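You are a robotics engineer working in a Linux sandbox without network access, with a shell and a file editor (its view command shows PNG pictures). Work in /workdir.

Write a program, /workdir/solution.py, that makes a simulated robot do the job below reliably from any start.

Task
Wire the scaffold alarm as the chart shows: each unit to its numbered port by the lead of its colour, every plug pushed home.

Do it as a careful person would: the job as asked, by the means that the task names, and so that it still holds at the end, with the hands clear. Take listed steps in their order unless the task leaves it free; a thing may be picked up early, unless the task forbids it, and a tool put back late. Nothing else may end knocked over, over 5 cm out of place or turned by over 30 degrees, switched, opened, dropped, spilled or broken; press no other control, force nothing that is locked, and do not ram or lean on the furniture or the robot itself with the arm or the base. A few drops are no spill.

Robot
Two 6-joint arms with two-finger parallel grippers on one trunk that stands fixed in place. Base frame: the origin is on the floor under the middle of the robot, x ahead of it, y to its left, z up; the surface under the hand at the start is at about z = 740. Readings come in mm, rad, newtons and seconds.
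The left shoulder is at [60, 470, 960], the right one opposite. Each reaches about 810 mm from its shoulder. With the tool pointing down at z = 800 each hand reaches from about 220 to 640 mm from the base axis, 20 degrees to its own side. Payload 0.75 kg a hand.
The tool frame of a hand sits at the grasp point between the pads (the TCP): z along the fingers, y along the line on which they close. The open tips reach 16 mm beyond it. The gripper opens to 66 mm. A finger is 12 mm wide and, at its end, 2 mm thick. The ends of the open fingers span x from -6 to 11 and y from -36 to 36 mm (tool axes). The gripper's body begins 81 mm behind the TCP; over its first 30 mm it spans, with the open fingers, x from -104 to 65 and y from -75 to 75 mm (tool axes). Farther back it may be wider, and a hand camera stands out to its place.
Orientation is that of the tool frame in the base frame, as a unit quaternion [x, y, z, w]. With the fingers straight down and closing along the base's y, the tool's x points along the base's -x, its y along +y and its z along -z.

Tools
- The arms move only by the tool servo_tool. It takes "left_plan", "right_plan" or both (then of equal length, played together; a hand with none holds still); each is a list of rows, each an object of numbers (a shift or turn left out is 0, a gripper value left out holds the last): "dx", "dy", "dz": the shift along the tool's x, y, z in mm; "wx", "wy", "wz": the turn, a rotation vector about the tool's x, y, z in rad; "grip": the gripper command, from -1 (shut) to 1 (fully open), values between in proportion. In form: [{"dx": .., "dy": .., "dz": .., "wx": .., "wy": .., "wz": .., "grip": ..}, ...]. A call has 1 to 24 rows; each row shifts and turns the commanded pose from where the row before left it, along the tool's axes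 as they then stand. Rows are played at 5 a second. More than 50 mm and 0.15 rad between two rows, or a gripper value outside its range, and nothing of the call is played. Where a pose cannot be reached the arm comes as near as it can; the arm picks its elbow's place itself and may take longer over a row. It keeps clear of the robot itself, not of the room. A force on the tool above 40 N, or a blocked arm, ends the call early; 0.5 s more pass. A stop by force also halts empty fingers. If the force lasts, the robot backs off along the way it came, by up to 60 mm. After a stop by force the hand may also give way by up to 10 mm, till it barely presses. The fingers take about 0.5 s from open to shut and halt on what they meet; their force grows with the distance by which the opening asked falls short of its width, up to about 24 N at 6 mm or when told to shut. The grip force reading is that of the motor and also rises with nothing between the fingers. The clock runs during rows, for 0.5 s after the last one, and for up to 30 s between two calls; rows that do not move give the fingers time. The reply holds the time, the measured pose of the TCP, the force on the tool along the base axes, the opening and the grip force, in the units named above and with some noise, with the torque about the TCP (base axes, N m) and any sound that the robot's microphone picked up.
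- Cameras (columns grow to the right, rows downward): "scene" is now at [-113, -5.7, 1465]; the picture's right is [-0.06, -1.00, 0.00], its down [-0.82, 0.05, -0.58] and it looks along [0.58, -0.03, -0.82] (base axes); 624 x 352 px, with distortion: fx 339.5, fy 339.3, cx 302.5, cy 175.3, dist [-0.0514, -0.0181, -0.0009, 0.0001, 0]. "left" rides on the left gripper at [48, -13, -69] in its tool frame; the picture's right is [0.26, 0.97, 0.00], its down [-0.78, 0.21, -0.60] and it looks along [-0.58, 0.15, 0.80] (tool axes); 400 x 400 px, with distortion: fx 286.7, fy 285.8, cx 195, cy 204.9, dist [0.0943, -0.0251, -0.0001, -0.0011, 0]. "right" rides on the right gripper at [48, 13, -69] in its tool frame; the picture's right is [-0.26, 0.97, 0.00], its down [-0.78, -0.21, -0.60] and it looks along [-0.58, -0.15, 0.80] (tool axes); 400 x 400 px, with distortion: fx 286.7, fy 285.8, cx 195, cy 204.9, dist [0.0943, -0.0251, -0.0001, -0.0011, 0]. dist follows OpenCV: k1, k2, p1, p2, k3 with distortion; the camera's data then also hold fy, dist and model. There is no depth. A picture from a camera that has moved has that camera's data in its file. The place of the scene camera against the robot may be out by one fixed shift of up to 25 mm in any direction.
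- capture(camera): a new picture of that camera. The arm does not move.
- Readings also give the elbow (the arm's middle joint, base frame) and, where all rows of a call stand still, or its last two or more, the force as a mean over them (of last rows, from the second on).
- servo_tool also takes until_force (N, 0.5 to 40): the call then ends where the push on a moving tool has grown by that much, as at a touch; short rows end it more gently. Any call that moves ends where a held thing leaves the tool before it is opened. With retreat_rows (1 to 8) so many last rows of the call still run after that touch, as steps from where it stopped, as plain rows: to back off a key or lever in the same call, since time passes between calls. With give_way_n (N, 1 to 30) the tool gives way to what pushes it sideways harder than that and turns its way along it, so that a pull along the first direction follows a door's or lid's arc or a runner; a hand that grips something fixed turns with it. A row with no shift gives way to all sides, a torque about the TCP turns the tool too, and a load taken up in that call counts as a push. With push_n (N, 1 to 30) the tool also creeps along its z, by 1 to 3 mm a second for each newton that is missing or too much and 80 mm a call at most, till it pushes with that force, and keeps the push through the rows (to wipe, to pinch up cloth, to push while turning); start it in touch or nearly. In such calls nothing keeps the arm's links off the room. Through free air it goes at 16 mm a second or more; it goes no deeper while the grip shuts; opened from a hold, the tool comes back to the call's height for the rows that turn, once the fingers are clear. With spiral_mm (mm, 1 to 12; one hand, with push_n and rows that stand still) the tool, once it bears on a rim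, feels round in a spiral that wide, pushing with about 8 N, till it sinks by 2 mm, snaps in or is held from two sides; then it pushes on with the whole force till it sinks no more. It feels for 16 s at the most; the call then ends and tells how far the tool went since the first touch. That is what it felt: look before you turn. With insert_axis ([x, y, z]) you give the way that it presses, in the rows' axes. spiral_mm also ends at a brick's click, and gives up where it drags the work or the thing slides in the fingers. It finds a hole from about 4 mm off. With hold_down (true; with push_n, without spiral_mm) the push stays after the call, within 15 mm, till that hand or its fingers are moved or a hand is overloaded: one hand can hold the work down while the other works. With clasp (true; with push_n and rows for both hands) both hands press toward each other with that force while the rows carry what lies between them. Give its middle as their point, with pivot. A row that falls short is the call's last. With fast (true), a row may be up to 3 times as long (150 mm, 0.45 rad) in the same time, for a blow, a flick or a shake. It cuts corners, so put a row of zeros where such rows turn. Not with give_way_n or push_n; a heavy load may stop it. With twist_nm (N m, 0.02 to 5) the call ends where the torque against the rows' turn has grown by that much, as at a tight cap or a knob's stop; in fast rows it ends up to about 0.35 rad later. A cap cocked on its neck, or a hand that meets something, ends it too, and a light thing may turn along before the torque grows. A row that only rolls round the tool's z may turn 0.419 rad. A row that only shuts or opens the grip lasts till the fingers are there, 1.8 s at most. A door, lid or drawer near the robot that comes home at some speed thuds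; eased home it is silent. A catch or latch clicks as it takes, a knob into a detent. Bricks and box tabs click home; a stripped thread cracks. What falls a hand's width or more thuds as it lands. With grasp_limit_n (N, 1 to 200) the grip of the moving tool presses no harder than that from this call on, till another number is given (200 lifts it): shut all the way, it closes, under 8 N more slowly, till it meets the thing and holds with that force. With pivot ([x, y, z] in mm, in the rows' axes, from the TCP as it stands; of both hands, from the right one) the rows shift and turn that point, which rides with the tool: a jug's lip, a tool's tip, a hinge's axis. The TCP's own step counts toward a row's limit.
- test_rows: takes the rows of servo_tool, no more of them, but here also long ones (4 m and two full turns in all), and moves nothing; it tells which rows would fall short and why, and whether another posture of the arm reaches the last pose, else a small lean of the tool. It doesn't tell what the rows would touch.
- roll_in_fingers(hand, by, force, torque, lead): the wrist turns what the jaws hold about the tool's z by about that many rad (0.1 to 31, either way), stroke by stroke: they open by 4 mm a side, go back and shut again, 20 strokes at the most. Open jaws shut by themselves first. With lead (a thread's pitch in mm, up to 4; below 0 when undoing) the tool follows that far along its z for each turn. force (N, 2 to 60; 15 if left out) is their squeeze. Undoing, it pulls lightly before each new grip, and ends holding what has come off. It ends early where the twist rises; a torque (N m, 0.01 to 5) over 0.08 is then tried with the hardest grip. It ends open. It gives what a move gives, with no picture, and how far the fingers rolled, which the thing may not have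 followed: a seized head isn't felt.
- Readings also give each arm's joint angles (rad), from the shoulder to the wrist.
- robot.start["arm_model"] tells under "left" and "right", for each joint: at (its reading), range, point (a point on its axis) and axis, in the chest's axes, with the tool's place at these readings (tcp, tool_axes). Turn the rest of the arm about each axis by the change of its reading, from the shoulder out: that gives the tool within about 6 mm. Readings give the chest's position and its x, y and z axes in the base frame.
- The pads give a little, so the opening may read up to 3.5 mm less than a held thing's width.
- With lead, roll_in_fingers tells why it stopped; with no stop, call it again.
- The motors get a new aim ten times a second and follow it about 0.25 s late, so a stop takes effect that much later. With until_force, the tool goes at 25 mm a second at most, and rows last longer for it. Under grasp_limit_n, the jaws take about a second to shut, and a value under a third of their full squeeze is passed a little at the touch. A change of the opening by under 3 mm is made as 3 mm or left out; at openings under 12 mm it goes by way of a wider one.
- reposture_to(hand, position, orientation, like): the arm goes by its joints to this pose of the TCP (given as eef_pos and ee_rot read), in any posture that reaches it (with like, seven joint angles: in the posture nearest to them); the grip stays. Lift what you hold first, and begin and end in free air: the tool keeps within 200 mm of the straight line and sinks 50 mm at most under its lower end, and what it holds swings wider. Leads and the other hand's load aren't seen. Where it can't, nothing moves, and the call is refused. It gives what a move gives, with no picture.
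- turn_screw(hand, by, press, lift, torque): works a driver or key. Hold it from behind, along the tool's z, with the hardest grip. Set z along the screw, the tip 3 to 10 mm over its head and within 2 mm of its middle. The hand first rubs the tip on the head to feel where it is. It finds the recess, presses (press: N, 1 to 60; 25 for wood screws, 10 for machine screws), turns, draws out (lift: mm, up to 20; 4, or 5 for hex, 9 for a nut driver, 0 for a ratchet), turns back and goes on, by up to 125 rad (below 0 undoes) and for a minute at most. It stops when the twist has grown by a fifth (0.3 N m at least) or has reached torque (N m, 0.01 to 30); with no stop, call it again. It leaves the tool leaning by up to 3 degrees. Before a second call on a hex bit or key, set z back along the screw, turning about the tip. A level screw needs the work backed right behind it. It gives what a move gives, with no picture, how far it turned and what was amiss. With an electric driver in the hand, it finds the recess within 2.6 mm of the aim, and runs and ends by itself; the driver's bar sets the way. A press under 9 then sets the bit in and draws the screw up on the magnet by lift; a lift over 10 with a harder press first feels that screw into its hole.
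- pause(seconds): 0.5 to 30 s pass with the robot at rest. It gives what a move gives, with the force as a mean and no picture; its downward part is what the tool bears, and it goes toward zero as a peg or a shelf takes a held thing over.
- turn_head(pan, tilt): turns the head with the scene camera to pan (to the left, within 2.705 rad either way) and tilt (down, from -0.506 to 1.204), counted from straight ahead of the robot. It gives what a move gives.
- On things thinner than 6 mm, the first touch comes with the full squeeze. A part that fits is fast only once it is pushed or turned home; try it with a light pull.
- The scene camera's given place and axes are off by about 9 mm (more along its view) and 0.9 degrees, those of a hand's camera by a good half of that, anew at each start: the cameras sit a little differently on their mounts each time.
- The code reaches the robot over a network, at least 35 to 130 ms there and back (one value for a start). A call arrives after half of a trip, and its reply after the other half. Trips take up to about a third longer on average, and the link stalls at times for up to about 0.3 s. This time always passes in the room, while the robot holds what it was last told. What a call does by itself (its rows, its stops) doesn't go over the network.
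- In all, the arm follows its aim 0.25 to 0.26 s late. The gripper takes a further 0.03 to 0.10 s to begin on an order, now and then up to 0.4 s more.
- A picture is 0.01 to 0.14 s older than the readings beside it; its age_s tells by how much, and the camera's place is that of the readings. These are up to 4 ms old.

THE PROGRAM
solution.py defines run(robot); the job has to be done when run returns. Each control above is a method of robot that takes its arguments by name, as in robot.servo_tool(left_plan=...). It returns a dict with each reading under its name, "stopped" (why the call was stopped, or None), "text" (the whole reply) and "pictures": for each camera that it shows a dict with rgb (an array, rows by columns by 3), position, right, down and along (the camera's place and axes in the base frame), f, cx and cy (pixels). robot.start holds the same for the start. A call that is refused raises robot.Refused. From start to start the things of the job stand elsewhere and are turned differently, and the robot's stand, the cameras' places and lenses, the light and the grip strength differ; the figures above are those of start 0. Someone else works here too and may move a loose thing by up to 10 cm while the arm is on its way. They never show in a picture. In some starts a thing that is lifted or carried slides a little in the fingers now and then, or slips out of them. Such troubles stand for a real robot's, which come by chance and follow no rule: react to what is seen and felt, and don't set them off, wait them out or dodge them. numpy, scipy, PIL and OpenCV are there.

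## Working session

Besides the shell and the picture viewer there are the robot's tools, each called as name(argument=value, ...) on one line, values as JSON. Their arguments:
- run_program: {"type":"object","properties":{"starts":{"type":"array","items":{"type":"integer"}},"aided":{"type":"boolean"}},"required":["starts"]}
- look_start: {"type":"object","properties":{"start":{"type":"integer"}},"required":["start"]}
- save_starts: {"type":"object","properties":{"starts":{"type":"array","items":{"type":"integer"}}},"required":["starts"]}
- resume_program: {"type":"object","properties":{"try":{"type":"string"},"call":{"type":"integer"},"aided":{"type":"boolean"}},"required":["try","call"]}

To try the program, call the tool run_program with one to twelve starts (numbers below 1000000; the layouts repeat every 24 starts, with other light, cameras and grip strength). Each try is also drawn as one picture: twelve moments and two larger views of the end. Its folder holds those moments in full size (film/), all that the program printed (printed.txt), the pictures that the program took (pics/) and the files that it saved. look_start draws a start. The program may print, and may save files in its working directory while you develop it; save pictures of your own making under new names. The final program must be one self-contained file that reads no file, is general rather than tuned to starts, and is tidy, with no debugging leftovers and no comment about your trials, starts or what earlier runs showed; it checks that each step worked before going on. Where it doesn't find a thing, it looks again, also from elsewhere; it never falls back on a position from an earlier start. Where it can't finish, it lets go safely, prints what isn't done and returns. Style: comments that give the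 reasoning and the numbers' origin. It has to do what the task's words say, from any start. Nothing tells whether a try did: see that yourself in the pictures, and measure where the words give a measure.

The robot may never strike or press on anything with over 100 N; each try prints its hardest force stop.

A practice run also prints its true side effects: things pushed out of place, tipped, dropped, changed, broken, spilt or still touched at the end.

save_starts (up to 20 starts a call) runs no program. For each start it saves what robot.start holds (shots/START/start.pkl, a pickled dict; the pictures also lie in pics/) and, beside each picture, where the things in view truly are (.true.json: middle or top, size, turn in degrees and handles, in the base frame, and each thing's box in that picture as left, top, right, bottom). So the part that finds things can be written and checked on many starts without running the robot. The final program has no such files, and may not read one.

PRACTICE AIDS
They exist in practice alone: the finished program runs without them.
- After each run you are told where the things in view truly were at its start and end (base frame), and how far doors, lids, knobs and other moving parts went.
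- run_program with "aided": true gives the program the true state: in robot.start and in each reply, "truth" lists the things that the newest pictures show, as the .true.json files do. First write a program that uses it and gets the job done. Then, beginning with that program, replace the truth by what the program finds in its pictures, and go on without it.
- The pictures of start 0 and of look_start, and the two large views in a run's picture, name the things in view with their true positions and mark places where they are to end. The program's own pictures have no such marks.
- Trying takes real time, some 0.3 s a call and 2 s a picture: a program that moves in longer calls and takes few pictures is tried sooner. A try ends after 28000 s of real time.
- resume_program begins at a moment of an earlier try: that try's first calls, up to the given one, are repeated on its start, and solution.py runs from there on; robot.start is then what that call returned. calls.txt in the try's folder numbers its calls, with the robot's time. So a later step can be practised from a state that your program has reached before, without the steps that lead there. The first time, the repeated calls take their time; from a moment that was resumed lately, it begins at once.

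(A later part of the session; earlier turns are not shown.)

```bash
cd /workdir && cat src/d_plugs.py
```

```text
# ---------------------------------------------------------------------------------------------
# Plugs in the hand cameras' pictures

# Hue, its tolerance (degrees) and saturation of the coloured plastics, with the table taken as grey.
HUES = {"red": (1, 11, 1.0), "orange": (21, 11, 0.95), "yellow": (50, 16, 0.85),
        "green": (136, 32, 0.55), "blue": (221, 24, 0.75), "purple": (274, 24, 0.45)}

# The body's twelve edges: the axis each runs along, and the signs of the two faces that meet in it.
EDGE_SIGNS = np.array([np.roll([0, a, b], k) for k in range(3) for a in (-1, 1) for b in (-1, 1)], float)
EDGE_WAYS = 1 - np.abs(EDGE_SIGNS)
EDGE_ROUNDING = 1.5
BOOT_PROBES, PIN_PROBES = np.linspace(-21.5, -15, 4), np.linspace(15, 20, 3)
# A plug in clear view scores 0.75 or more, one under a cord or in shade 0.5 or more; a bend of cord
# can reach 0.6.
CLEAR_LIKENESS, FAINT_LIKENESS = 0.62, 0.48
# Plugs that are home show level to 0.5 mm.  One on a pinched cord stands 2 mm proud, and one that
# hasn't snapped in 3 mm or more.
HOME_GAP, PROUD_GAP = 1.0, 1.6


def paint_maps(view):
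    """For each lead's colour, how much each pixel looks like it, from 0 to 1."""
    pixels = view.pixels(grid(np.arange(-250, -10, 5), np.arange(-540, 541, 5), [0]))
    table = sample(view.rgb, pixels)[sample(view.clear, pixels) > 0.99]
    grey = np.median(table if len(table) > 30 else view.rgb[view.clear > 0.99], axis=0)
    red, green, blue = np.moveaxis(cv2.GaussianBlur(view.rgb, (0, 0), 0.6) / grey, -1, 0)
    a, b, light = red - (green + blue) / 2, (green - blue) * 0.866, (red + green + blue) / 3
    hue, saturation = np.arctan2(b, a), np.hypot(a, b) / (light + 0.1)
    maps = {name: np.minimum(saturation / full, 1) * np.exp(-(wrap(hue - np.radians(own)) / np.radians(width)) ** 4)
            for name, (own, width, full) in HUES.items()}
    # White plastic is 1.0 to 1.6 times as bright as the table, black 0.15 to 0.45 times, and the
    # shade round any plug 0.55 to 0.8 times.
    maps["white"] = np.clip((light - 0.8) / 0.55, 0, 1) * np.clip(2 - saturation / 0.17, 0, 1)
    maps["black"] = np.clip((0.62 - np.maximum(np.maximum(red, green), blue)) / 0.26, 0, 1) * np.clip(2 - saturation / 0.3, 0, 1)
    maps["light"] = maps["white"] - maps["black"]
    return {name: np.float32(image) for name, image in maps.items()}


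def other_paints(view, colour, among):
    """How surely each pixel shows one of these colours other than the given one.  Shade and glare
    look half black and half white, so those two have to be plainer than the hues."""
    surely = [4 * view.paint[other] - (1 if other in HUES else 2.6) for other in among if other != colour]
    return np.clip(np.max(surely, axis=0), 0, 1)


def unit(vectors):
    return vectors / (np.linalg.norm(vectors, axis=-1, keepdims=True) + 1e-9)


class Silhouettes:
    """How n plugs with these places and axes would show in a view.  Points are in a plug's axes."""

    def __init__(self, view, places, axes):
        self.view, self.places, self.axes = view, places, axes
        self.eye = (view.place - places)[:, None] @ axes
        pixel = np.linalg.norm(self.eye, axis=-1).mean() / view.focal[0]
        # An outline is probed from both sides, near for sharpness and farther off for reach.
        self.offsets = np.array([-1, 1])[:, None] * max(0.4, 1.2 * pixel) * np.array([1, min(2.5, 1 + 1.25 / pixel)])

    def look(self, image, points):
        """The image's values at n sets of points, and how far each is in clear view."""
        points = np.broadcast_to(points, (len(self.places),) + points.shape[1:])
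        placed = points.reshape(len(points), -1, 3) @ self.axes.transpose(0, 2, 1) + self.places[:, None]
        pixels = self.view.pixels(placed).reshape(points.shape[:-1] + (2,))
        return sample(image, pixels), sample(self.view.clear, pixels)

    def step(self, image, points, outward):
        """The image's value just inside the outline less that just outside, and how clear the view is."""
        values, seen = self.look(image, points[..., None, None, :] + outward[..., None, None, :] * self.offsets[..., None])
        return values[:, :, :, 0] - values[:, :, :, 1], seen.min(3)

    def body(self):
        """Five points on each edge of the body, their outward ways, and each edge's share of the outline."""
        core = BODY_HALF - EDGE_ROUNDING
        middles = EDGE_SIGNS * core
        sight = unit(self.eye - middles)
        across = np.cross(EDGE_WAYS, sight)
        outward = unit(across) * np.sign((across * EDGE_SIGNS).sum(-1, keepdims=True))
        along = (EDGE_WAYS * core)[:, None] * np.linspace(-0.9, 0.9, 5)[:, None]
        # An edge is on the outline when just one of its faces is turned to the camera.
        shares = ((sight * EDGE_SIGNS > 0).sum(-1) == 1) * (EDGE_WAYS @ core) * np.linalg.norm(across, axis=-1)
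        return (middles + outward * EDGE_ROUNDING)[:, :, None] + along, outward[:, :, None], shares

    def boot(self):
        """Points on both flanks of the boot, and their outward ways."""
        radii = np.interp(BOOT_PROBES, [BOOT_END, -BODY_HALF[0]], BOOT_RADII[::-1])
        outward = unit(np.cross(X, self.eye))[:, :, None] * np.array([-1, 1])[:, None, None]
        return np.outer(BOOT_PROBES, X) + outward * radii[:, None], outward

    def collar(self):
        """Points on the arc in which the boot meets the body, and their outward ways."""
        angles = np.arctan2(self.eye[..., 2], self.eye[..., 1])[..., None] + np.linspace(-1, 1, 5)
        outward = np.stack([0 * angles, np.cos(angles), np.sin(angles)], -1)
        return outward * BOOT_RADII[0] - X * BODY_HALF[0], outward

    def crease(self):
        """Points on the rounded edge between the top and the rear face, and ways across it."""
        core = BODY_HALF - EDGE_ROUNDING
        middle = (core + 0.7 * EDGE_ROUNDING) * (Z - X)
        return (middle + np.outer(np.linspace(-0.8, 0.8, 5), core * Y))[None, None], 2 * unit(np.cross(Y, self.eye - middle))[:, :, None]

    def shown(self, along):
        """How far points on the axis are clear of the body, which hides its farther end."""
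        slope = np.abs(self.eye[:, :, 1:]).max(-1) / np.maximum((along - self.eye[:, :, 0]) * np.sign(along), 1e-3)
        return np.clip((slope * (np.abs(along) - BODY_HALF[0]) - 4.5) / 2, 0.02, 1)


def plug_likeness(view, colour, places, axes, cover=None):
    """How well plugs of that colour at n places and axes explain the picture: about 1 at best.
    The colour should fill the body and end at its outline, and the boot should be dark."""
    plugs = Silhouettes(view, places, axes)

    def mean(paint, points, outward=None, weights=1.0):
        """Of a paint at points, or of its step there.  What is hidden counts as half right, be it
        by the fingers or by the other leads, which cover maps."""
        spots = points[..., None, :]
        values, seen = plugs.look(view.paint[paint], spots) if outward is None else plugs.step(view.paint[paint], points, outward)
        if cover is not None:
            seen = seen * (1 - plugs.look(cover, spots)[0])
        weights = np.broadcast_to(weights, values.shape).reshape(len(places), -1)
        return ((values * seen + 0.35 * (1 - seen)).reshape(weights.shape) * weights).sum(1) / (weights.sum(1) + 1e-6)

    def brightness(along):
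        values, seen = plugs.look(view.paint["light"], np.outer(along, X)[None])
        return (values * seen * plugs.shown(along)).sum(1) / (plugs.shown(along).sum(1) + 0.5)

    points, outward, shares = plugs.body()
    outline = mean(colour, points, outward, shares[..., None, None])
    filling = mean(colour, grid([-5, 0, 5, 9], [-3, 3], [-1, 4])[None])
    # The dark boot and the bright pin tell the ends apart.
    boot = mean("black", *plugs.boot(), plugs.shown(BOOT_PROBES)[:, None, :, None])
    ends = brightness(PIN_PROBES) - brightness(BOOT_PROBES)
    return 0.65 * outline + 0.15 * filling + 0.15 * boot + 0.12 * ends


class Plug:
    """A plug as last seen: the middle of its body, its axes (x towards the pin) and the likeness."""

    def __init__(self, colour, place, axes, likeness=0.0):
        self.colour, self.place, self.axes, self.likeness = colour, place, axes, likeness
        self.yaw, self.pitch = np.arctan2(axes[1, 0], axes[0, 0]), np.arcsin(np.clip(axes[2, 0], -1, 1))
        # The body is square, so its roll repeats every quarter turn.
        self.roll = wrap(4 * np.arctan2(axes[2, 1], axes[2, 2])) / 4

    def corners(self):
        return self.place + corners([-BODY_HALF, BODY_HALF]) @ self.axes.T

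    def pin(self):
        return self.place + PIN_TIP * self.axes[:, 0]

    def hangs(self):
        """Whether it has its pin in a socket."""
        return self.pin()[0] > -2 and abs(self.pin()[2] - SOCKET_Z) < 6

    def on(self, place, axes):
        """This plug, given in the axes of a tool that has this place and these axes."""
        return Plug(self.colour, place + axes @ self.place, axes @ self.axes, self.likeness)

    def pivoted(self, point, twist):
        """This plug after a turn about a point."""
        return self.on(point - turn(twist) @ point, turn(twist))

    def within(self, place, axes):
        """The reverse of on."""
        return self.on(-place @ axes, axes.T)


def overlap(plug, other):
    """Whether two sightings are of one plug: its middle may be mistaken by a body's length."""
    return plug.colour == other.colour and np.linalg.norm(plug.place - other.place) < 2 * BODY_HALF[0] + 1


def lying(view, values):
    """Places and axes of plugs from x, y, yaw, pitch, roll and their clearance over the table.  A plug
    that doesn't lie flat is raised along the line of sight, so that it stays put in the picture."""
    axes = frame(values[:, 2]) @ Rotation.from_euler("YX", values[:, 3:5] * [-1, 1]).as_matrix()
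    height = np.abs(axes[:, 2]) @ (BODY_HALF - EDGE_ROUNDING) + EDGE_ROUNDING + np.abs(values[:, 5])
    sight = np.column_stack([values[:, :2], np.full(len(values), BODY_HALF[2])]) - view.place
    return view.place + sight * ((height - view.place[2]) / sight[:, 2])[:, None], axes


def fit_lying(view, colour, spot):
    """The plug that best explains the picture near spot.  Most lie flat; cords under one lift or tip
    it, which is only believed where it fits clearly better, and up to 20 degrees: seen end on, a
    plug would pass for any small spot of its colour.  A black one gains 0.1 by taking in its shadow."""
    def score(values):
        pitch, roll, rise = np.abs(values[:, 3:]).T
        doubt = (0.17 if colour == "black" else 0.12) * np.tanh(3.3 * pitch + 1.6 * roll + 0.1 * rise)
        doubt += 0.003 * rise + 2 * np.maximum(pitch - 0.35, 0)
        return plug_likeness(view, colour, *lying(view, values), cover) - doubt

    cover = other_paints(view, colour, HUES)
    spot = view.place + (spot - view.place) * (BODY_HALF[2] - view.place[2]) / (spot[2] - view.place[2])
    near = np.arange(-6, 7, 4)
    tries = grid(spot[0] + near, spot[1] + near, np.arange(0, 6.28, 0.35), [0], [0], [0])
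    values = score(tries)
    if values.max() < 0.25:
        return None
    # The body looks the same from both ends, so both ways round are tried.
    other_way = np.cos(tries[:, 2] - tries[values.argmax(), 2]) < 0
    fits = [climb(score, tries[start], [2.5, 2.5, 0.15, 0.05, 0.1, 0.5], 6, 120) for start in (values.argmax(), (values * other_way).argmax())]
    if 0.35 < max(fit[1] for fit in fits) < 0.75:
        fits += [climb(score, start + [0, 0, 0, 0, 0, 5], [2.5, 2.5, 0.2, 0.25, 0.4, 7], 10, 200) for start, _ in fits]
    places, axes = lying(view, max(fits, key=lambda fit: fit[1])[0][None])
    return Plug(colour, places[0], axes[0], plug_likeness(view, colour, places, axes, cover)[0])


def sight_range(view):
    """How far off plugs are told well: seen from 33 degrees above, and 9 pixels wide."""
    return min(1.85 * view.place[2], 410.0)


def on_table(places):
    """Whether a plug can lie there: neither beyond the table's edges nor in or behind the row."""
    x, aside = places[..., 0], np.abs(places[..., 1])
    return (x > TABLE_EDGE + 2) & (aside < TABLE_HALF - 15) & (x < np.where(aside > BOARD_HALF, 30, -9))


def find_lying(view, colour, least=FAINT_LIKENESS):
    """What may be plugs of that colour that lie on the table within sight."""
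    pitch, farthest = 1.5, sight_range(view)
    xs, ys = np.arange(TABLE_EDGE - 40, 60, pitch), view.place[1] + np.arange(-0.85 * farthest, 0.85 * farthest, pitch)
    points = grid(xs, ys, [7]).reshape(len(xs), -1, 3)
    pixels = view.pixels(points)
    flat = sample(view.paint[colour], pixels)

    def opened(width):
        return cv2.morphologyEx(flat, cv2.MORPH_OPEN, cv2.getStructuringElement(cv2.MORPH_ELLIPSE, (int(width / pitch) | 1,) * 2))

    # What is wider than a cord and narrower than two bodies, and lies on the table.
    blobs = cv2.GaussianBlur((opened(8) - opened(30)) * sample(view.clear, pixels), (0, 0), 4 / pitch)
    blobs[(np.linalg.norm(points - view.place, axis=-1) > farthest) | ~on_table(points)] = 0
    found = []
    for _ in range(5):
        peak = np.unravel_index(blobs.argmax(), blobs.shape)
        if blobs[peak] < 0.25:
            break
        plug = fit_lying(view, colour, points[peak])
        blobs[np.linalg.norm(points - points[peak], axis=-1) < 14] = 0
        if plug and plug.likeness > least and on_table(plug.place):
            found.append(plug)
    return [plug for plug in found if not any(other.likeness > plug.likeness and overlap(plug, other) for other in found)]


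def find_cord(view, colour):
    """Pieces of a lead's cord on the table, 12 mm apart, that have room for a finger on each side.  They
    are given as plugs: lines of its colour, 24 mm long, with nothing from 6 to 12 mm beside them."""
    xs, ys = np.arange(TABLE_EDGE - 10, -8, 1.5), view.place[1] + np.arange(-330, 330, 1.5)
    points = grid(xs, ys, [2]).reshape(len(xs), -1, 3)
    pixels = view.pixels(points)
    own = sample(view.paint[colour] * view.clear, pixels) * (np.linalg.norm(points - view.place, axis=-1) < sight_range(view))
    taken = np.maximum(own, 1 - sample((1 - other_paints(view, colour, CHART)) * view.clear, pixels))
    yaws, ridges = np.arange(0, np.pi, np.pi / 12), []
    for yaw in yaws:
        along, across, _ = np.abs(grid(*[np.arange(-15, 16, 1.5)] * 2, [0]) @ frame(yaw)).T.reshape(3, 21, 21)
        line, flanks = (along < 12) & (across < 1.5), (along < 8) & (np.abs(across - 9) < 3)
        ridges.append(cv2.filter2D(own, -1, line / line.sum()) - 2 * cv2.filter2D(taken, -1, flanks / flanks.sum()))
    best, pieces = np.max(ridges, axis=0), []
    while best.max() > 0.45:
        i, j = np.unravel_index(best.argmax(), best.shape)
        pieces.append(Plug(colour, points[i, j], frame(yaws[np.argmax([ridge[i, j] for ridge in ridges])]), best[i, j]))
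        best[np.linalg.norm(points - points[i, j], axis=-1) < 12] = 0
    return pieces


def clutter(view, plug):
    """A map of the other leads round a plug, blurred by what a fingertip is placed to.  The plug's own
    boot and pin are black and white, too."""
    plain = view.without([plug.place + corners([(BOOT_END - 2, -6, -6), (PIN_TIP + 2, 6, 6)]) @ plug.axes.T])
    others = np.maximum(other_paints(view, plug.colour, HUES), other_paints(view, plug.colour, CHART) * plain.clear)
    return cv2.GaussianBlur(others, (0, 0), 1.3 * view.focal[0] / np.linalg.norm(plug.place - view.place))


def fit_held(view, plug, trust):
    """Where a plug between the fingers is, given a guess that is trusted more (1) or less.  In the
    fingers' shade colours mislead, so any sharp change along its edges counts; black and white
    plugs give half the contrast of the others."""
    contrast = 0.65 if plug.colour in HUES else 0.3
    image = np.log(cv2.GaussianBlur(view.rgb, (0, 0), 0.7) + 25)
    image = 2 * image - 1.2 * image.mean(2, keepdims=True)
    # The top of a black one mirrors the row's face with half its brightness at the most.
    light = view.rgb.max(2)
    glare = np.float32(np.clip(light / np.percentile(light, 90) / 0.2 - 2.5, 0, 1) * (plug.colour == "black"))
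    # How far a guess is usually out, along the plug's own axes and in pitch; a slip adds much more.
    doubt = np.array([2.5, 1.0, 1.2, 0.07])

    def placed(values):
        return plug.place + values[:, :3] @ plug.axes.T, plug.axes @ frame(0.0, values[:, 3])

    def likeness(values):
        plugs = Silhouettes(view, *placed(values))

        def edges(points, outward):
            return np.tanh(np.linalg.norm(plugs.step(image, points, outward)[0].mean(2), axis=-1) / contrast) @ [0.65, 0.35]

        points, outward, shares = plugs.body()
        shares = np.minimum(shares, 5.0)
        body = (edges(points, outward) * shares).sum(1) / shares.sum(1)
        inner = 0.12 * edges(*plugs.boot()).mean(1) + 0.17 * edges(*plugs.collar())[:, 0] + 0.18 * edges(*plugs.crease())[:, 0]
        return 0.53 * body + inner - 0.4 * plugs.look(glare, grid([-9, -2, 5, 10], [-3, 3], [BODY_HALF[2]])[None])[0].mean(1)

    def score(values):
        return likeness(values) - 0.05 * trust * np.log1p(((values / doubt) ** 2).sum(1))

    slips = grid(np.arange(-10.5, 11, 1.5), [-1, 0, 1], np.arange(-7, 7.5, 1.0), np.arange(-0.42, 0.8, 0.07))
    starts = slips[np.argsort(-np.concatenate([score(part) for part in np.array_split(slips, 8)]))[:2]]
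    best, _ = max((climb(score, start, 0.5 * doubt, 6, 200) for start in (np.zeros(4), *starts)), key=lambda fit: fit[1])
    places, axes = placed(best[None])
    return Plug(plug.colour, places[0], axes[0], likeness(best[None])[0])


def seated_box(socket):
    return [SOCKETS[socket] + [BOOT_END - BODY_HALF[0], -7.5, -7.5], SOCKETS[socket] + [0, 7.5, 7.5]]


def see_socket(view, socket):
    """The plug of the right colour that best explains the picture at a socket, home or part way
    out; None if the picture doesn't show that place well."""
    if view.shows(corners(seated_box(socket))) < 0.7 or np.linalg.norm(view.place - SOCKETS[socket]) > 350:
        return None
    colour = next(colour for colour, sockets in CHART.items() if socket in sockets)

    def placed(values):
        # The farther out it hangs, the more it can sway and droop about the socket's mouth.
        sway = values[:, 4:] * np.clip(-values[:, :1] / 6 - 0.4, 0, 1)
        axes = frame(sway[:, 0], sway[:, 1]) @ frame(0.0, 0.0, values[:, 3])
        return SOCKETS[socket] + values[:, :3] * [0, 1, 1] + axes[:, :, 0] * (values[:, :1] - BODY_HALF[0]), axes

    def score(values):
        return plug_likeness(view, colour, *placed(values)) - values ** 2 @ [0, 0.01, 0.01, 0, 0.3, 0.3] - 0.003 * np.abs(values[:, 0])

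    rolls = np.arange(-0.75, 0.8, 0.15)
    tries = np.vstack([grid(np.arange(-8, 2, 1.0), [-1, 0, 1], [0], rolls, [0], [0]), grid([-8, -6], [0], [0], rolls, [-0.25, 0, 0.25], [0, 0.25])])
    places, axes = placed(climb(score, tries[score(tries).argmax()], [1, 0.7, 0.7, 0.12, 0.1, 0.1], 6, 150)[0][None])
    return Plug(colour, places[0], axes[0], plug_likeness(view, colour, places, axes)[0])


def face_gap(plug):
    """The lamp's bright yellow bleeds into its black plug, which therefore seems 0.8 mm farther out."""
    return -plug.place[0] - BODY_HALF[0] - 0.8 * (abs(plug.place[1] - UNIT_Y["LAMP"]) < UNIT_HALF)


def socket_gaps(view, sockets):
    """For those of the sockets that show, the plug in each and its gap at the face.  A view is out by
    up to 1.5 mm as a whole, so a gap is counted from the level of the other plugs in it."""
    plugs = {socket: plug for socket in sockets if (plug := see_socket(view, socket))}
    sights = {}
    for socket, plug in plugs.items():
        level = [face_gap(other) for other in plugs.values() if other is not plug and other.likeness > CLEAR_LIKENESS]
        sights[socket] = plug, face_gap(plug) - np.median(level + [0.0] * (len(level) < 2))
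    return sights
```

```bash
cd /workdir && cat src/b_arm.py
```

```text
# ---------------------------------------------------------------------------------------------
# The arms.  A pose is six numbers: the place of the grip point, and the hand's yaw, tilt and roll.

# The middle of the patch on which the fingertips hold a plug, in tool axes.
GRIP_POINT = np.array([2.5, 0.0, 9.0])


def tool_of(poses):
    """The TCP's place and the tool axes that belong to poses."""
    axes = hand_axes(poses[..., 3], poses[..., 4], poses[..., 5])
    return poses[..., :3] - axes @ GRIP_POINT, axes


def shifted(pose, shift):
    return pose + np.r_[shift, 0, 0, 0]


def spin(axis, a, b):
    """The angle about axis that turns a towards b."""
    return np.arctan2(np.cross(a, b) @ axis, (a * b).sum(-1) - (a @ axis) * (b @ axis))


class Chain:
    """The kinematics of one arm, in the base frame."""

    # The readings list seven joints; the third is a blank.
    USED = [0, 1, 3, 4, 5, 6]

    def __init__(self, model, chest):
        self.at = np.array(model["at"])[self.USED]
        self.range = np.array(model["range"])[self.USED]
        self.points = np.array(model["point"])[self.USED] + chest
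        self.axes = np.array(model["axis"])[self.USED]
        self.axes /= np.linalg.norm(self.axes, axis=1, keepdims=True)
        self.tool = np.array(model["tcp"]) + chest, Rotation.from_matrix(np.transpose(model["tool_axes"])).as_matrix()

    def forward(self, joints):
        """The TCP's place, the tool axes, and the 6 x 6 Jacobian (shift, then turn)."""
        turned, shift = np.eye(3), np.zeros(3)
        axes, points = np.empty((2, 6, 3))
        for i, angle in enumerate(joints - self.at):
            axes[i], points[i] = turned @ self.axes[i], turned @ self.points[i] + shift
            turned = turned @ turn(self.axes[i] * angle)
            shift = points[i] - turned @ self.points[i]
        place = turned @ self.tool[0] + shift
        return place, turned @ self.tool[1], np.vstack([np.cross(axes, place - points).T, axes.T])

    def inverse(self, places, axes):
        """Joint angles for n tool poses, with the elbow up and the wrist bent down.  The last three
        axes meet in a point, which settles the first three.  Out of reach, the elbow is straight."""
        def joint(i, angles):
            return Rotation.from_rotvec(np.outer(angles, self.axes[i]))

        a = self.axes
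        shoulder, elbow, wrist = self.points[[1, 2, 4]]
        upper, fore = shoulder - elbow, wrist - elbow
        whole = Rotation.from_matrix(axes @ self.tool[1].T)
        target = places - whole.apply(self.tool[0] - wrist) - shoulder
        cosine = (upper @ upper + fore @ fore - (target ** 2).sum(1)) / (2 * np.linalg.norm(upper) * np.linalg.norm(fore))
        inner, bend = spin(a[2], upper, fore), spin(a[4], a[3], a[5])
        q0 = spin(a[0], wrist - shoulder, target)
        q2 = np.sign(inner) * np.arccos(np.clip(cosine, -1, 1)) - inner
        q1 = spin(a[1], joint(2, q2).apply(fore) - upper, joint(0, -q0).apply(target))
        rest = (joint(0, q0) * joint(1, q1) * joint(2, q2)).inv() * whole
        straight = np.clip(rest.apply(a[5]) @ a[3], -1, 1)
        q4 = np.sign(bend) * np.arccos(straight) - bend
        q3 = spin(a[3], joint(4, q4).apply(a[5]), rest.apply(a[5]))
        q5 = spin(a[5], a[4], ((joint(3, q3) * joint(4, q4)).inv() * rest).apply(a[4]))
        joints = wrap(self.at + np.column_stack([q0, q1, q2, q3, q4, q5]))
        # The two rolling joints share the hand's twist.  It is that twist which stays within half a
        # turn; the last joint may then be past its stop, and mustn't seem to be back in range.
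        shared = joints[:, 3] * straight
        joints[:, 5] = wrap(joints[:, 5] + shared) - shared
        return joints


class Arm:
    """Moves one hand in the site frame, allowing for the calibration and for the joints' play."""

    # Of each joint, in N m per rad, from the give of the arm under a push.
    STIFFNESS = np.array([140.0, 200.0, 300.0, 110.0, 190.0, 60.0])

    def __init__(self, robot, index, calibration):
        self.robot, self.index, self.calibration = robot, index, calibration
        self.name, self.side = (("left", 1), ("right", -1))[index]
        self.chain = Chain(robot.start["arm_model"][self.name], np.array(robot.start["chest position"]))
        self.sounds, self.astray = "", False
        self.read(robot.start)
        self.aim = self.joints.copy()
        place, axes = self.read_tool()
        view = View(robot.start["pictures"][self.name])
        self.mount = (view.place - place) @ axes, Rotation.from_matrix(axes.T @ view.axes).as_matrix()
        # Friction leaves a joint short of its aim: by the first row when it rose, by the second
        # when it fell.  These are first guesses; every free move updates them.
        self.lags = np.array([[-3, -12, -6, 0, -6, -6], [2, 24, 9, 7, 2, 1]]) / 1000

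    def read_tool(self):
        return np.array(self.reply[self.name + "_eef_pos"]), Rotation.from_quat(self.reply[self.name + "_ee_rot"]).as_matrix()

    def read(self, reply):
        """Take in a reply.  Joint angles are rounded to 1 mrad, so the tool's pose refines them."""
        self.reply = reply
        self.sounds += str(reply.get("heard") or "")
        self.opening = reply[self.name + "_gripper_width"]
        joints = np.array(reply[self.name + "_joint angles"])[Chain.USED]
        place, axes, jacobian = self.chain.forward(joints)
        read_place, read_axes = self.read_tool()
        rates = np.vstack([np.eye(6) / 0.0006, jacobian[:3] / 0.15, jacobian[3:] / 0.001])
        misses = np.r_[np.zeros(6), (read_place - place) / 0.15, turn_of(read_axes @ axes.T) / 0.001]
        self.joints = joints + np.linalg.lstsq(rates, misses, rcond=None)[0]

    def heard(self, sound):
        """Whether that sound came since the last asking."""
        came, self.sounds = sound in self.sounds, self.sounds.replace(sound, "")
        return came

    def force(self):
        return np.array(self.reply[self.name + "_contact_force"]) @ self.calibration.site()[1]

    def tool(self, joints=None):
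        """Where the TCP and the tool axes truly are, in the site frame."""
        origin, site = self.calibration.site()
        place, axes, _ = self.chain.forward((self.joints if joints is None else joints) + self.calibration.of(self)[0])
        return (place - origin) @ site, site.T @ axes

    def pose(self):
        place, axes = self.tool()
        return self.unwound(np.r_[place + axes @ GRIP_POINT, hand_angles(axes)])

    def from_shoulder(self, poses):
        origin, site = self.calibration.site()
        return poses[..., :2] - ((self.chain.points[1] - origin) @ site)[:2]

    def mirrored(self, pose):
        """This hand's counterpart of a pose that is given for the left one."""
        return np.multiply(pose, [1, self.side] * 3)

    def unwound(self, poses):
        """Poses with their yaw within half a turn of the arm's own heading, as the wrist needs it."""
        way = self.from_shoulder(poses)
        heading = np.arctan2(way[..., 1], way[..., 0])
        poses = np.array(poses, float)
        poses[..., 3] = heading + wrap(poses[..., 3] - heading)
        return poses

    def joints_for(self, poses):
        """What the joints have to read at each of n poses."""
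        origin, site = self.calibration.site()
        places, axes = tool_of(poses)
        return self.chain.inverse(places @ site.T + origin, site @ axes) - self.calibration.of(self)[0]

    def strain(self, poses):
        """For each of n poses: 0 where the arm is at ease and 1 at the edge of what it does well: a
        joint near its stop, the elbow nearly straight (at 0.2 rad) or the wrist (at 0)."""
        joints = self.joints_for(poses)
        to_stop = np.minimum(joints - self.chain.range[:, 0], self.chain.range[:, 1] - joints).min(1)
        return np.max([(0.35 - to_stop) / 0.25, (1.0 - joints[:, 2]) / 0.42, (0.7 - joints[:, 4]) / 0.42, 0 * to_stop], axis=0)

    def effort(self, poses):
        strain = self.strain(poses)
        return np.where(strain > 1, np.inf, strain ** 2)

    def easiest(self, pose, shifts, tilts, rolls):
        """The least strained of the poses that lie by one of these shifts to the arm's own side, tilts
        and rolls from the given one; small changes are preferred.  None if all are out of reach."""
        changes = grid([0], shifts, [0], [0], tilts, rolls) * [1, self.side, 1, 1, 1, -self.side]
        poses = pose + changes
        costs = self.effort(poses) + ((changes / [1, 150, 1, 1, 0.7, 0.9]) ** 2).sum(1)
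        return poses[costs.argmin()] if np.isfinite(costs.min()) else None

    def camera_on(self, place, axes):
        """The camera's place and axes on a tool that has these."""
        _, shift, twist = self.calibration.of(self)
        return place + axes @ (self.mount[0] + shift), axes @ turn(twist) @ self.mount[1]

    def look(self, margin=1.5):
        view = View(self.robot.capture(camera=self.name)["pictures"][self.name])
        self.place_view(view)
        view.mask_fingers(*self.tool(), self.opening, margin)
        return view

    def place_view(self, view):
        view.place, view.axes = self.camera_on(*self.tool())

    def rows_to(self, aims, longest=48.0, widest=0.145):
        """Rows that lead the commanded pose through these joint aims, one each if the limits allow."""
        rows = []
        place, axes, _ = self.chain.forward(self.aim)
        for aim in aims:
            next_place, next_axes, _ = self.chain.forward(aim)
            shift, twist = next_place - place, turn_of(axes.T @ next_axes)
            parts = int(max(np.linalg.norm(shift) / longest, np.linalg.norm(twist) / widest)) + 1
            for part in range(parts):
                step = np.r_[shift @ axes @ turn(twist * part / parts), twist] / parts
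                rows.append(dict(zip(("dx", "dy", "dz", "wx", "wy", "wz"), step.tolist())))
            place, axes = next_place, next_axes
        return rows

    def may_go(self, pose):
        """Whether the robot, which keeps clear of its own body, would let the hand go to a pose nearby."""
        rows = self.rows_to(self.joints_for(pose[None]), 1000.0, 1.0)
        return "fall short" not in self.robot.test_rows(**{self.name + "_plan": rows})["text"]

    def play(self, aims, opening=None):
        rows = self.rows_to(aims)
        if opening is not None:
            rows[0]["grip"] = opening / 33.0 - 1
        self.aim = np.array(aims[-1])
        for first in range(0, len(rows), 24):
            self.read(self.robot.servo_tool(**{self.name + "_plan": rows[first:first + 24]}))
            if self.reply["stopped"]:
                # After a stop the robot aims so that the hand stays where it is, without pressing.
                self.aim = self.slack_aim()
                raise Hindered(self.reply["stopped"])

    def route(self, poses, step):
        """Poses, at most step mm and 0.12 rad apart, that ease from each given one to the next."""
        start, parts = self.pose(), []
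        for goal in self.unwound(np.array(poses)):
            change = goal - start
            count = int(1.57 * max(np.linalg.norm(change[:3]) / step, np.linalg.norm(change[3:]) / 0.12)) + 2
            parts.append(start + np.outer(1 - np.cos(np.pi * np.arange(1, count + 1) / count), change) / 2)
            start = goal
        return np.vstack(parts)

    def lags_at(self, pose):
        """The shoulder's friction grows with its load: by 6.5 mrad for each 100 mm of reach."""
        lags = self.lags.copy()
        lags[1, 1] += 6.5e-5 * (np.linalg.norm(self.from_shoulder(pose)) - 440)
        return lags

    def slack_aim(self):
        """The aim that puts each joint in the middle of its play."""
        return self.joints - self.lags_at(self.pose()).mean(0)

    def move(self, *poses, step=36.0, opening=None, free=True):
        """Go through poses, aiming each joint past its goal by its lag.  Not free: it may touch."""
        before = last = self.joints
        lag, way, aims = self.joints - self.aim, np.zeros(6), []
        route = self.route(poses, step)
        goals = self.joints_for(route)
        if np.abs(np.diff(np.vstack([before, goals]), axis=0)).max() > 1.2:
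            self.astray = True
            raise Failed(f"the {self.name} wrist would have to flip over")
        for pose, joints in zip(route, goals):
            moving = np.abs(joints - last) > 0.001
            way, last = np.where(moving, np.sign(joints - last), way), np.where(moving, joints, last)
            rising, falling = self.lags_at(pose)
            aims.append(joints - np.where(way > 0, rising, np.where(way < 0, falling, lag)))
        self.play(aims, opening)
        if free:
            # Allowing for the play leaves 2 to 6 mm; much more means that the arm was held back.
            miss = np.linalg.norm(self.pose()[:3] - poses[-1][:3])
            if miss > 30:
                self.astray = True
                self.reset_aim()
                raise Hindered(f"the {self.name} hand did not get where it was sent")
            way = way * (np.abs(self.joints - before) > 0.0015) * (miss < 20)
            # One reading is noisy, and mostly it is the middle of the play that drifts, not its width.
            surprise = (self.joints - self.aim - np.where(way > 0, rising, falling)) * np.abs(way)
            self.lags += 0.4 * surprise * np.where([way > 0, way < 0], 1.0, 0.9)

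    def press(self, pose, lag, point, forces):
        """Go to pose and push at a point of the tool with these forces in turn.  Each joint is aimed
        past its place by what a force bends it, for a soft arm merely sent ahead would push aslant."""
        joints = self.joints_for(pose[None])[0]
        _, axes, jacobian = self.chain.forward(joints + self.calibration.of(self)[0])
        forces = forces @ self.calibration.site()[1].T
        torques = np.hstack([forces, np.cross(axes @ point, forces)]) @ jacobian / 1000
        self.play(joints - lag + torques / self.STIFFNESS)

    def reset_aim(self):
        """Command the pose that the hand has, whatever was commanded before."""
        readings = {key: self.reply[f"{self.name}_{name}"]
                    for key, name in (("position", "eef_pos"), ("orientation", "ee_rot"), ("like", "joint angles"))}
        try:
            self.read(self.robot.reposture_to(hand=self.name, **readings))
            self.aim = self.joints.copy()
        except self.robot.Refused:
            self.relax()

    def start_over(self, pose):
        """Lift the hand by 100 mm and go to pose by the joints, from whatever posture the arm has."""
        self.reset_aim()
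        up = dict(zip(("dx", "dy", "dz"), (25 * self.read_tool()[1][2]).tolist()))
        self.read(self.robot.servo_tool(**{self.name + "_plan": [up] * 4}))
        joints = self.joints_for(pose[None])[0]
        place, axes, _ = self.chain.forward(joints)
        try:
            self.read(self.robot.reposture_to(hand=self.name, position=place.tolist(), like=np.insert(joints, 2, 0).tolist(),
                                              orientation=Rotation.from_matrix(axes).as_quat().tolist()))
        except self.robot.Refused as refusal:
            self.reset_aim()
            raise Failed(f"the {self.name} arm can't get back into its posture: {refusal}")
        self.aim, self.astray = joints, False

    def relax(self):
        """Stop pressing."""
        self.play([self.slack_aim()] * 2)

    def grip(self, opening):
        self.play([self.aim] * 3, opening)
```

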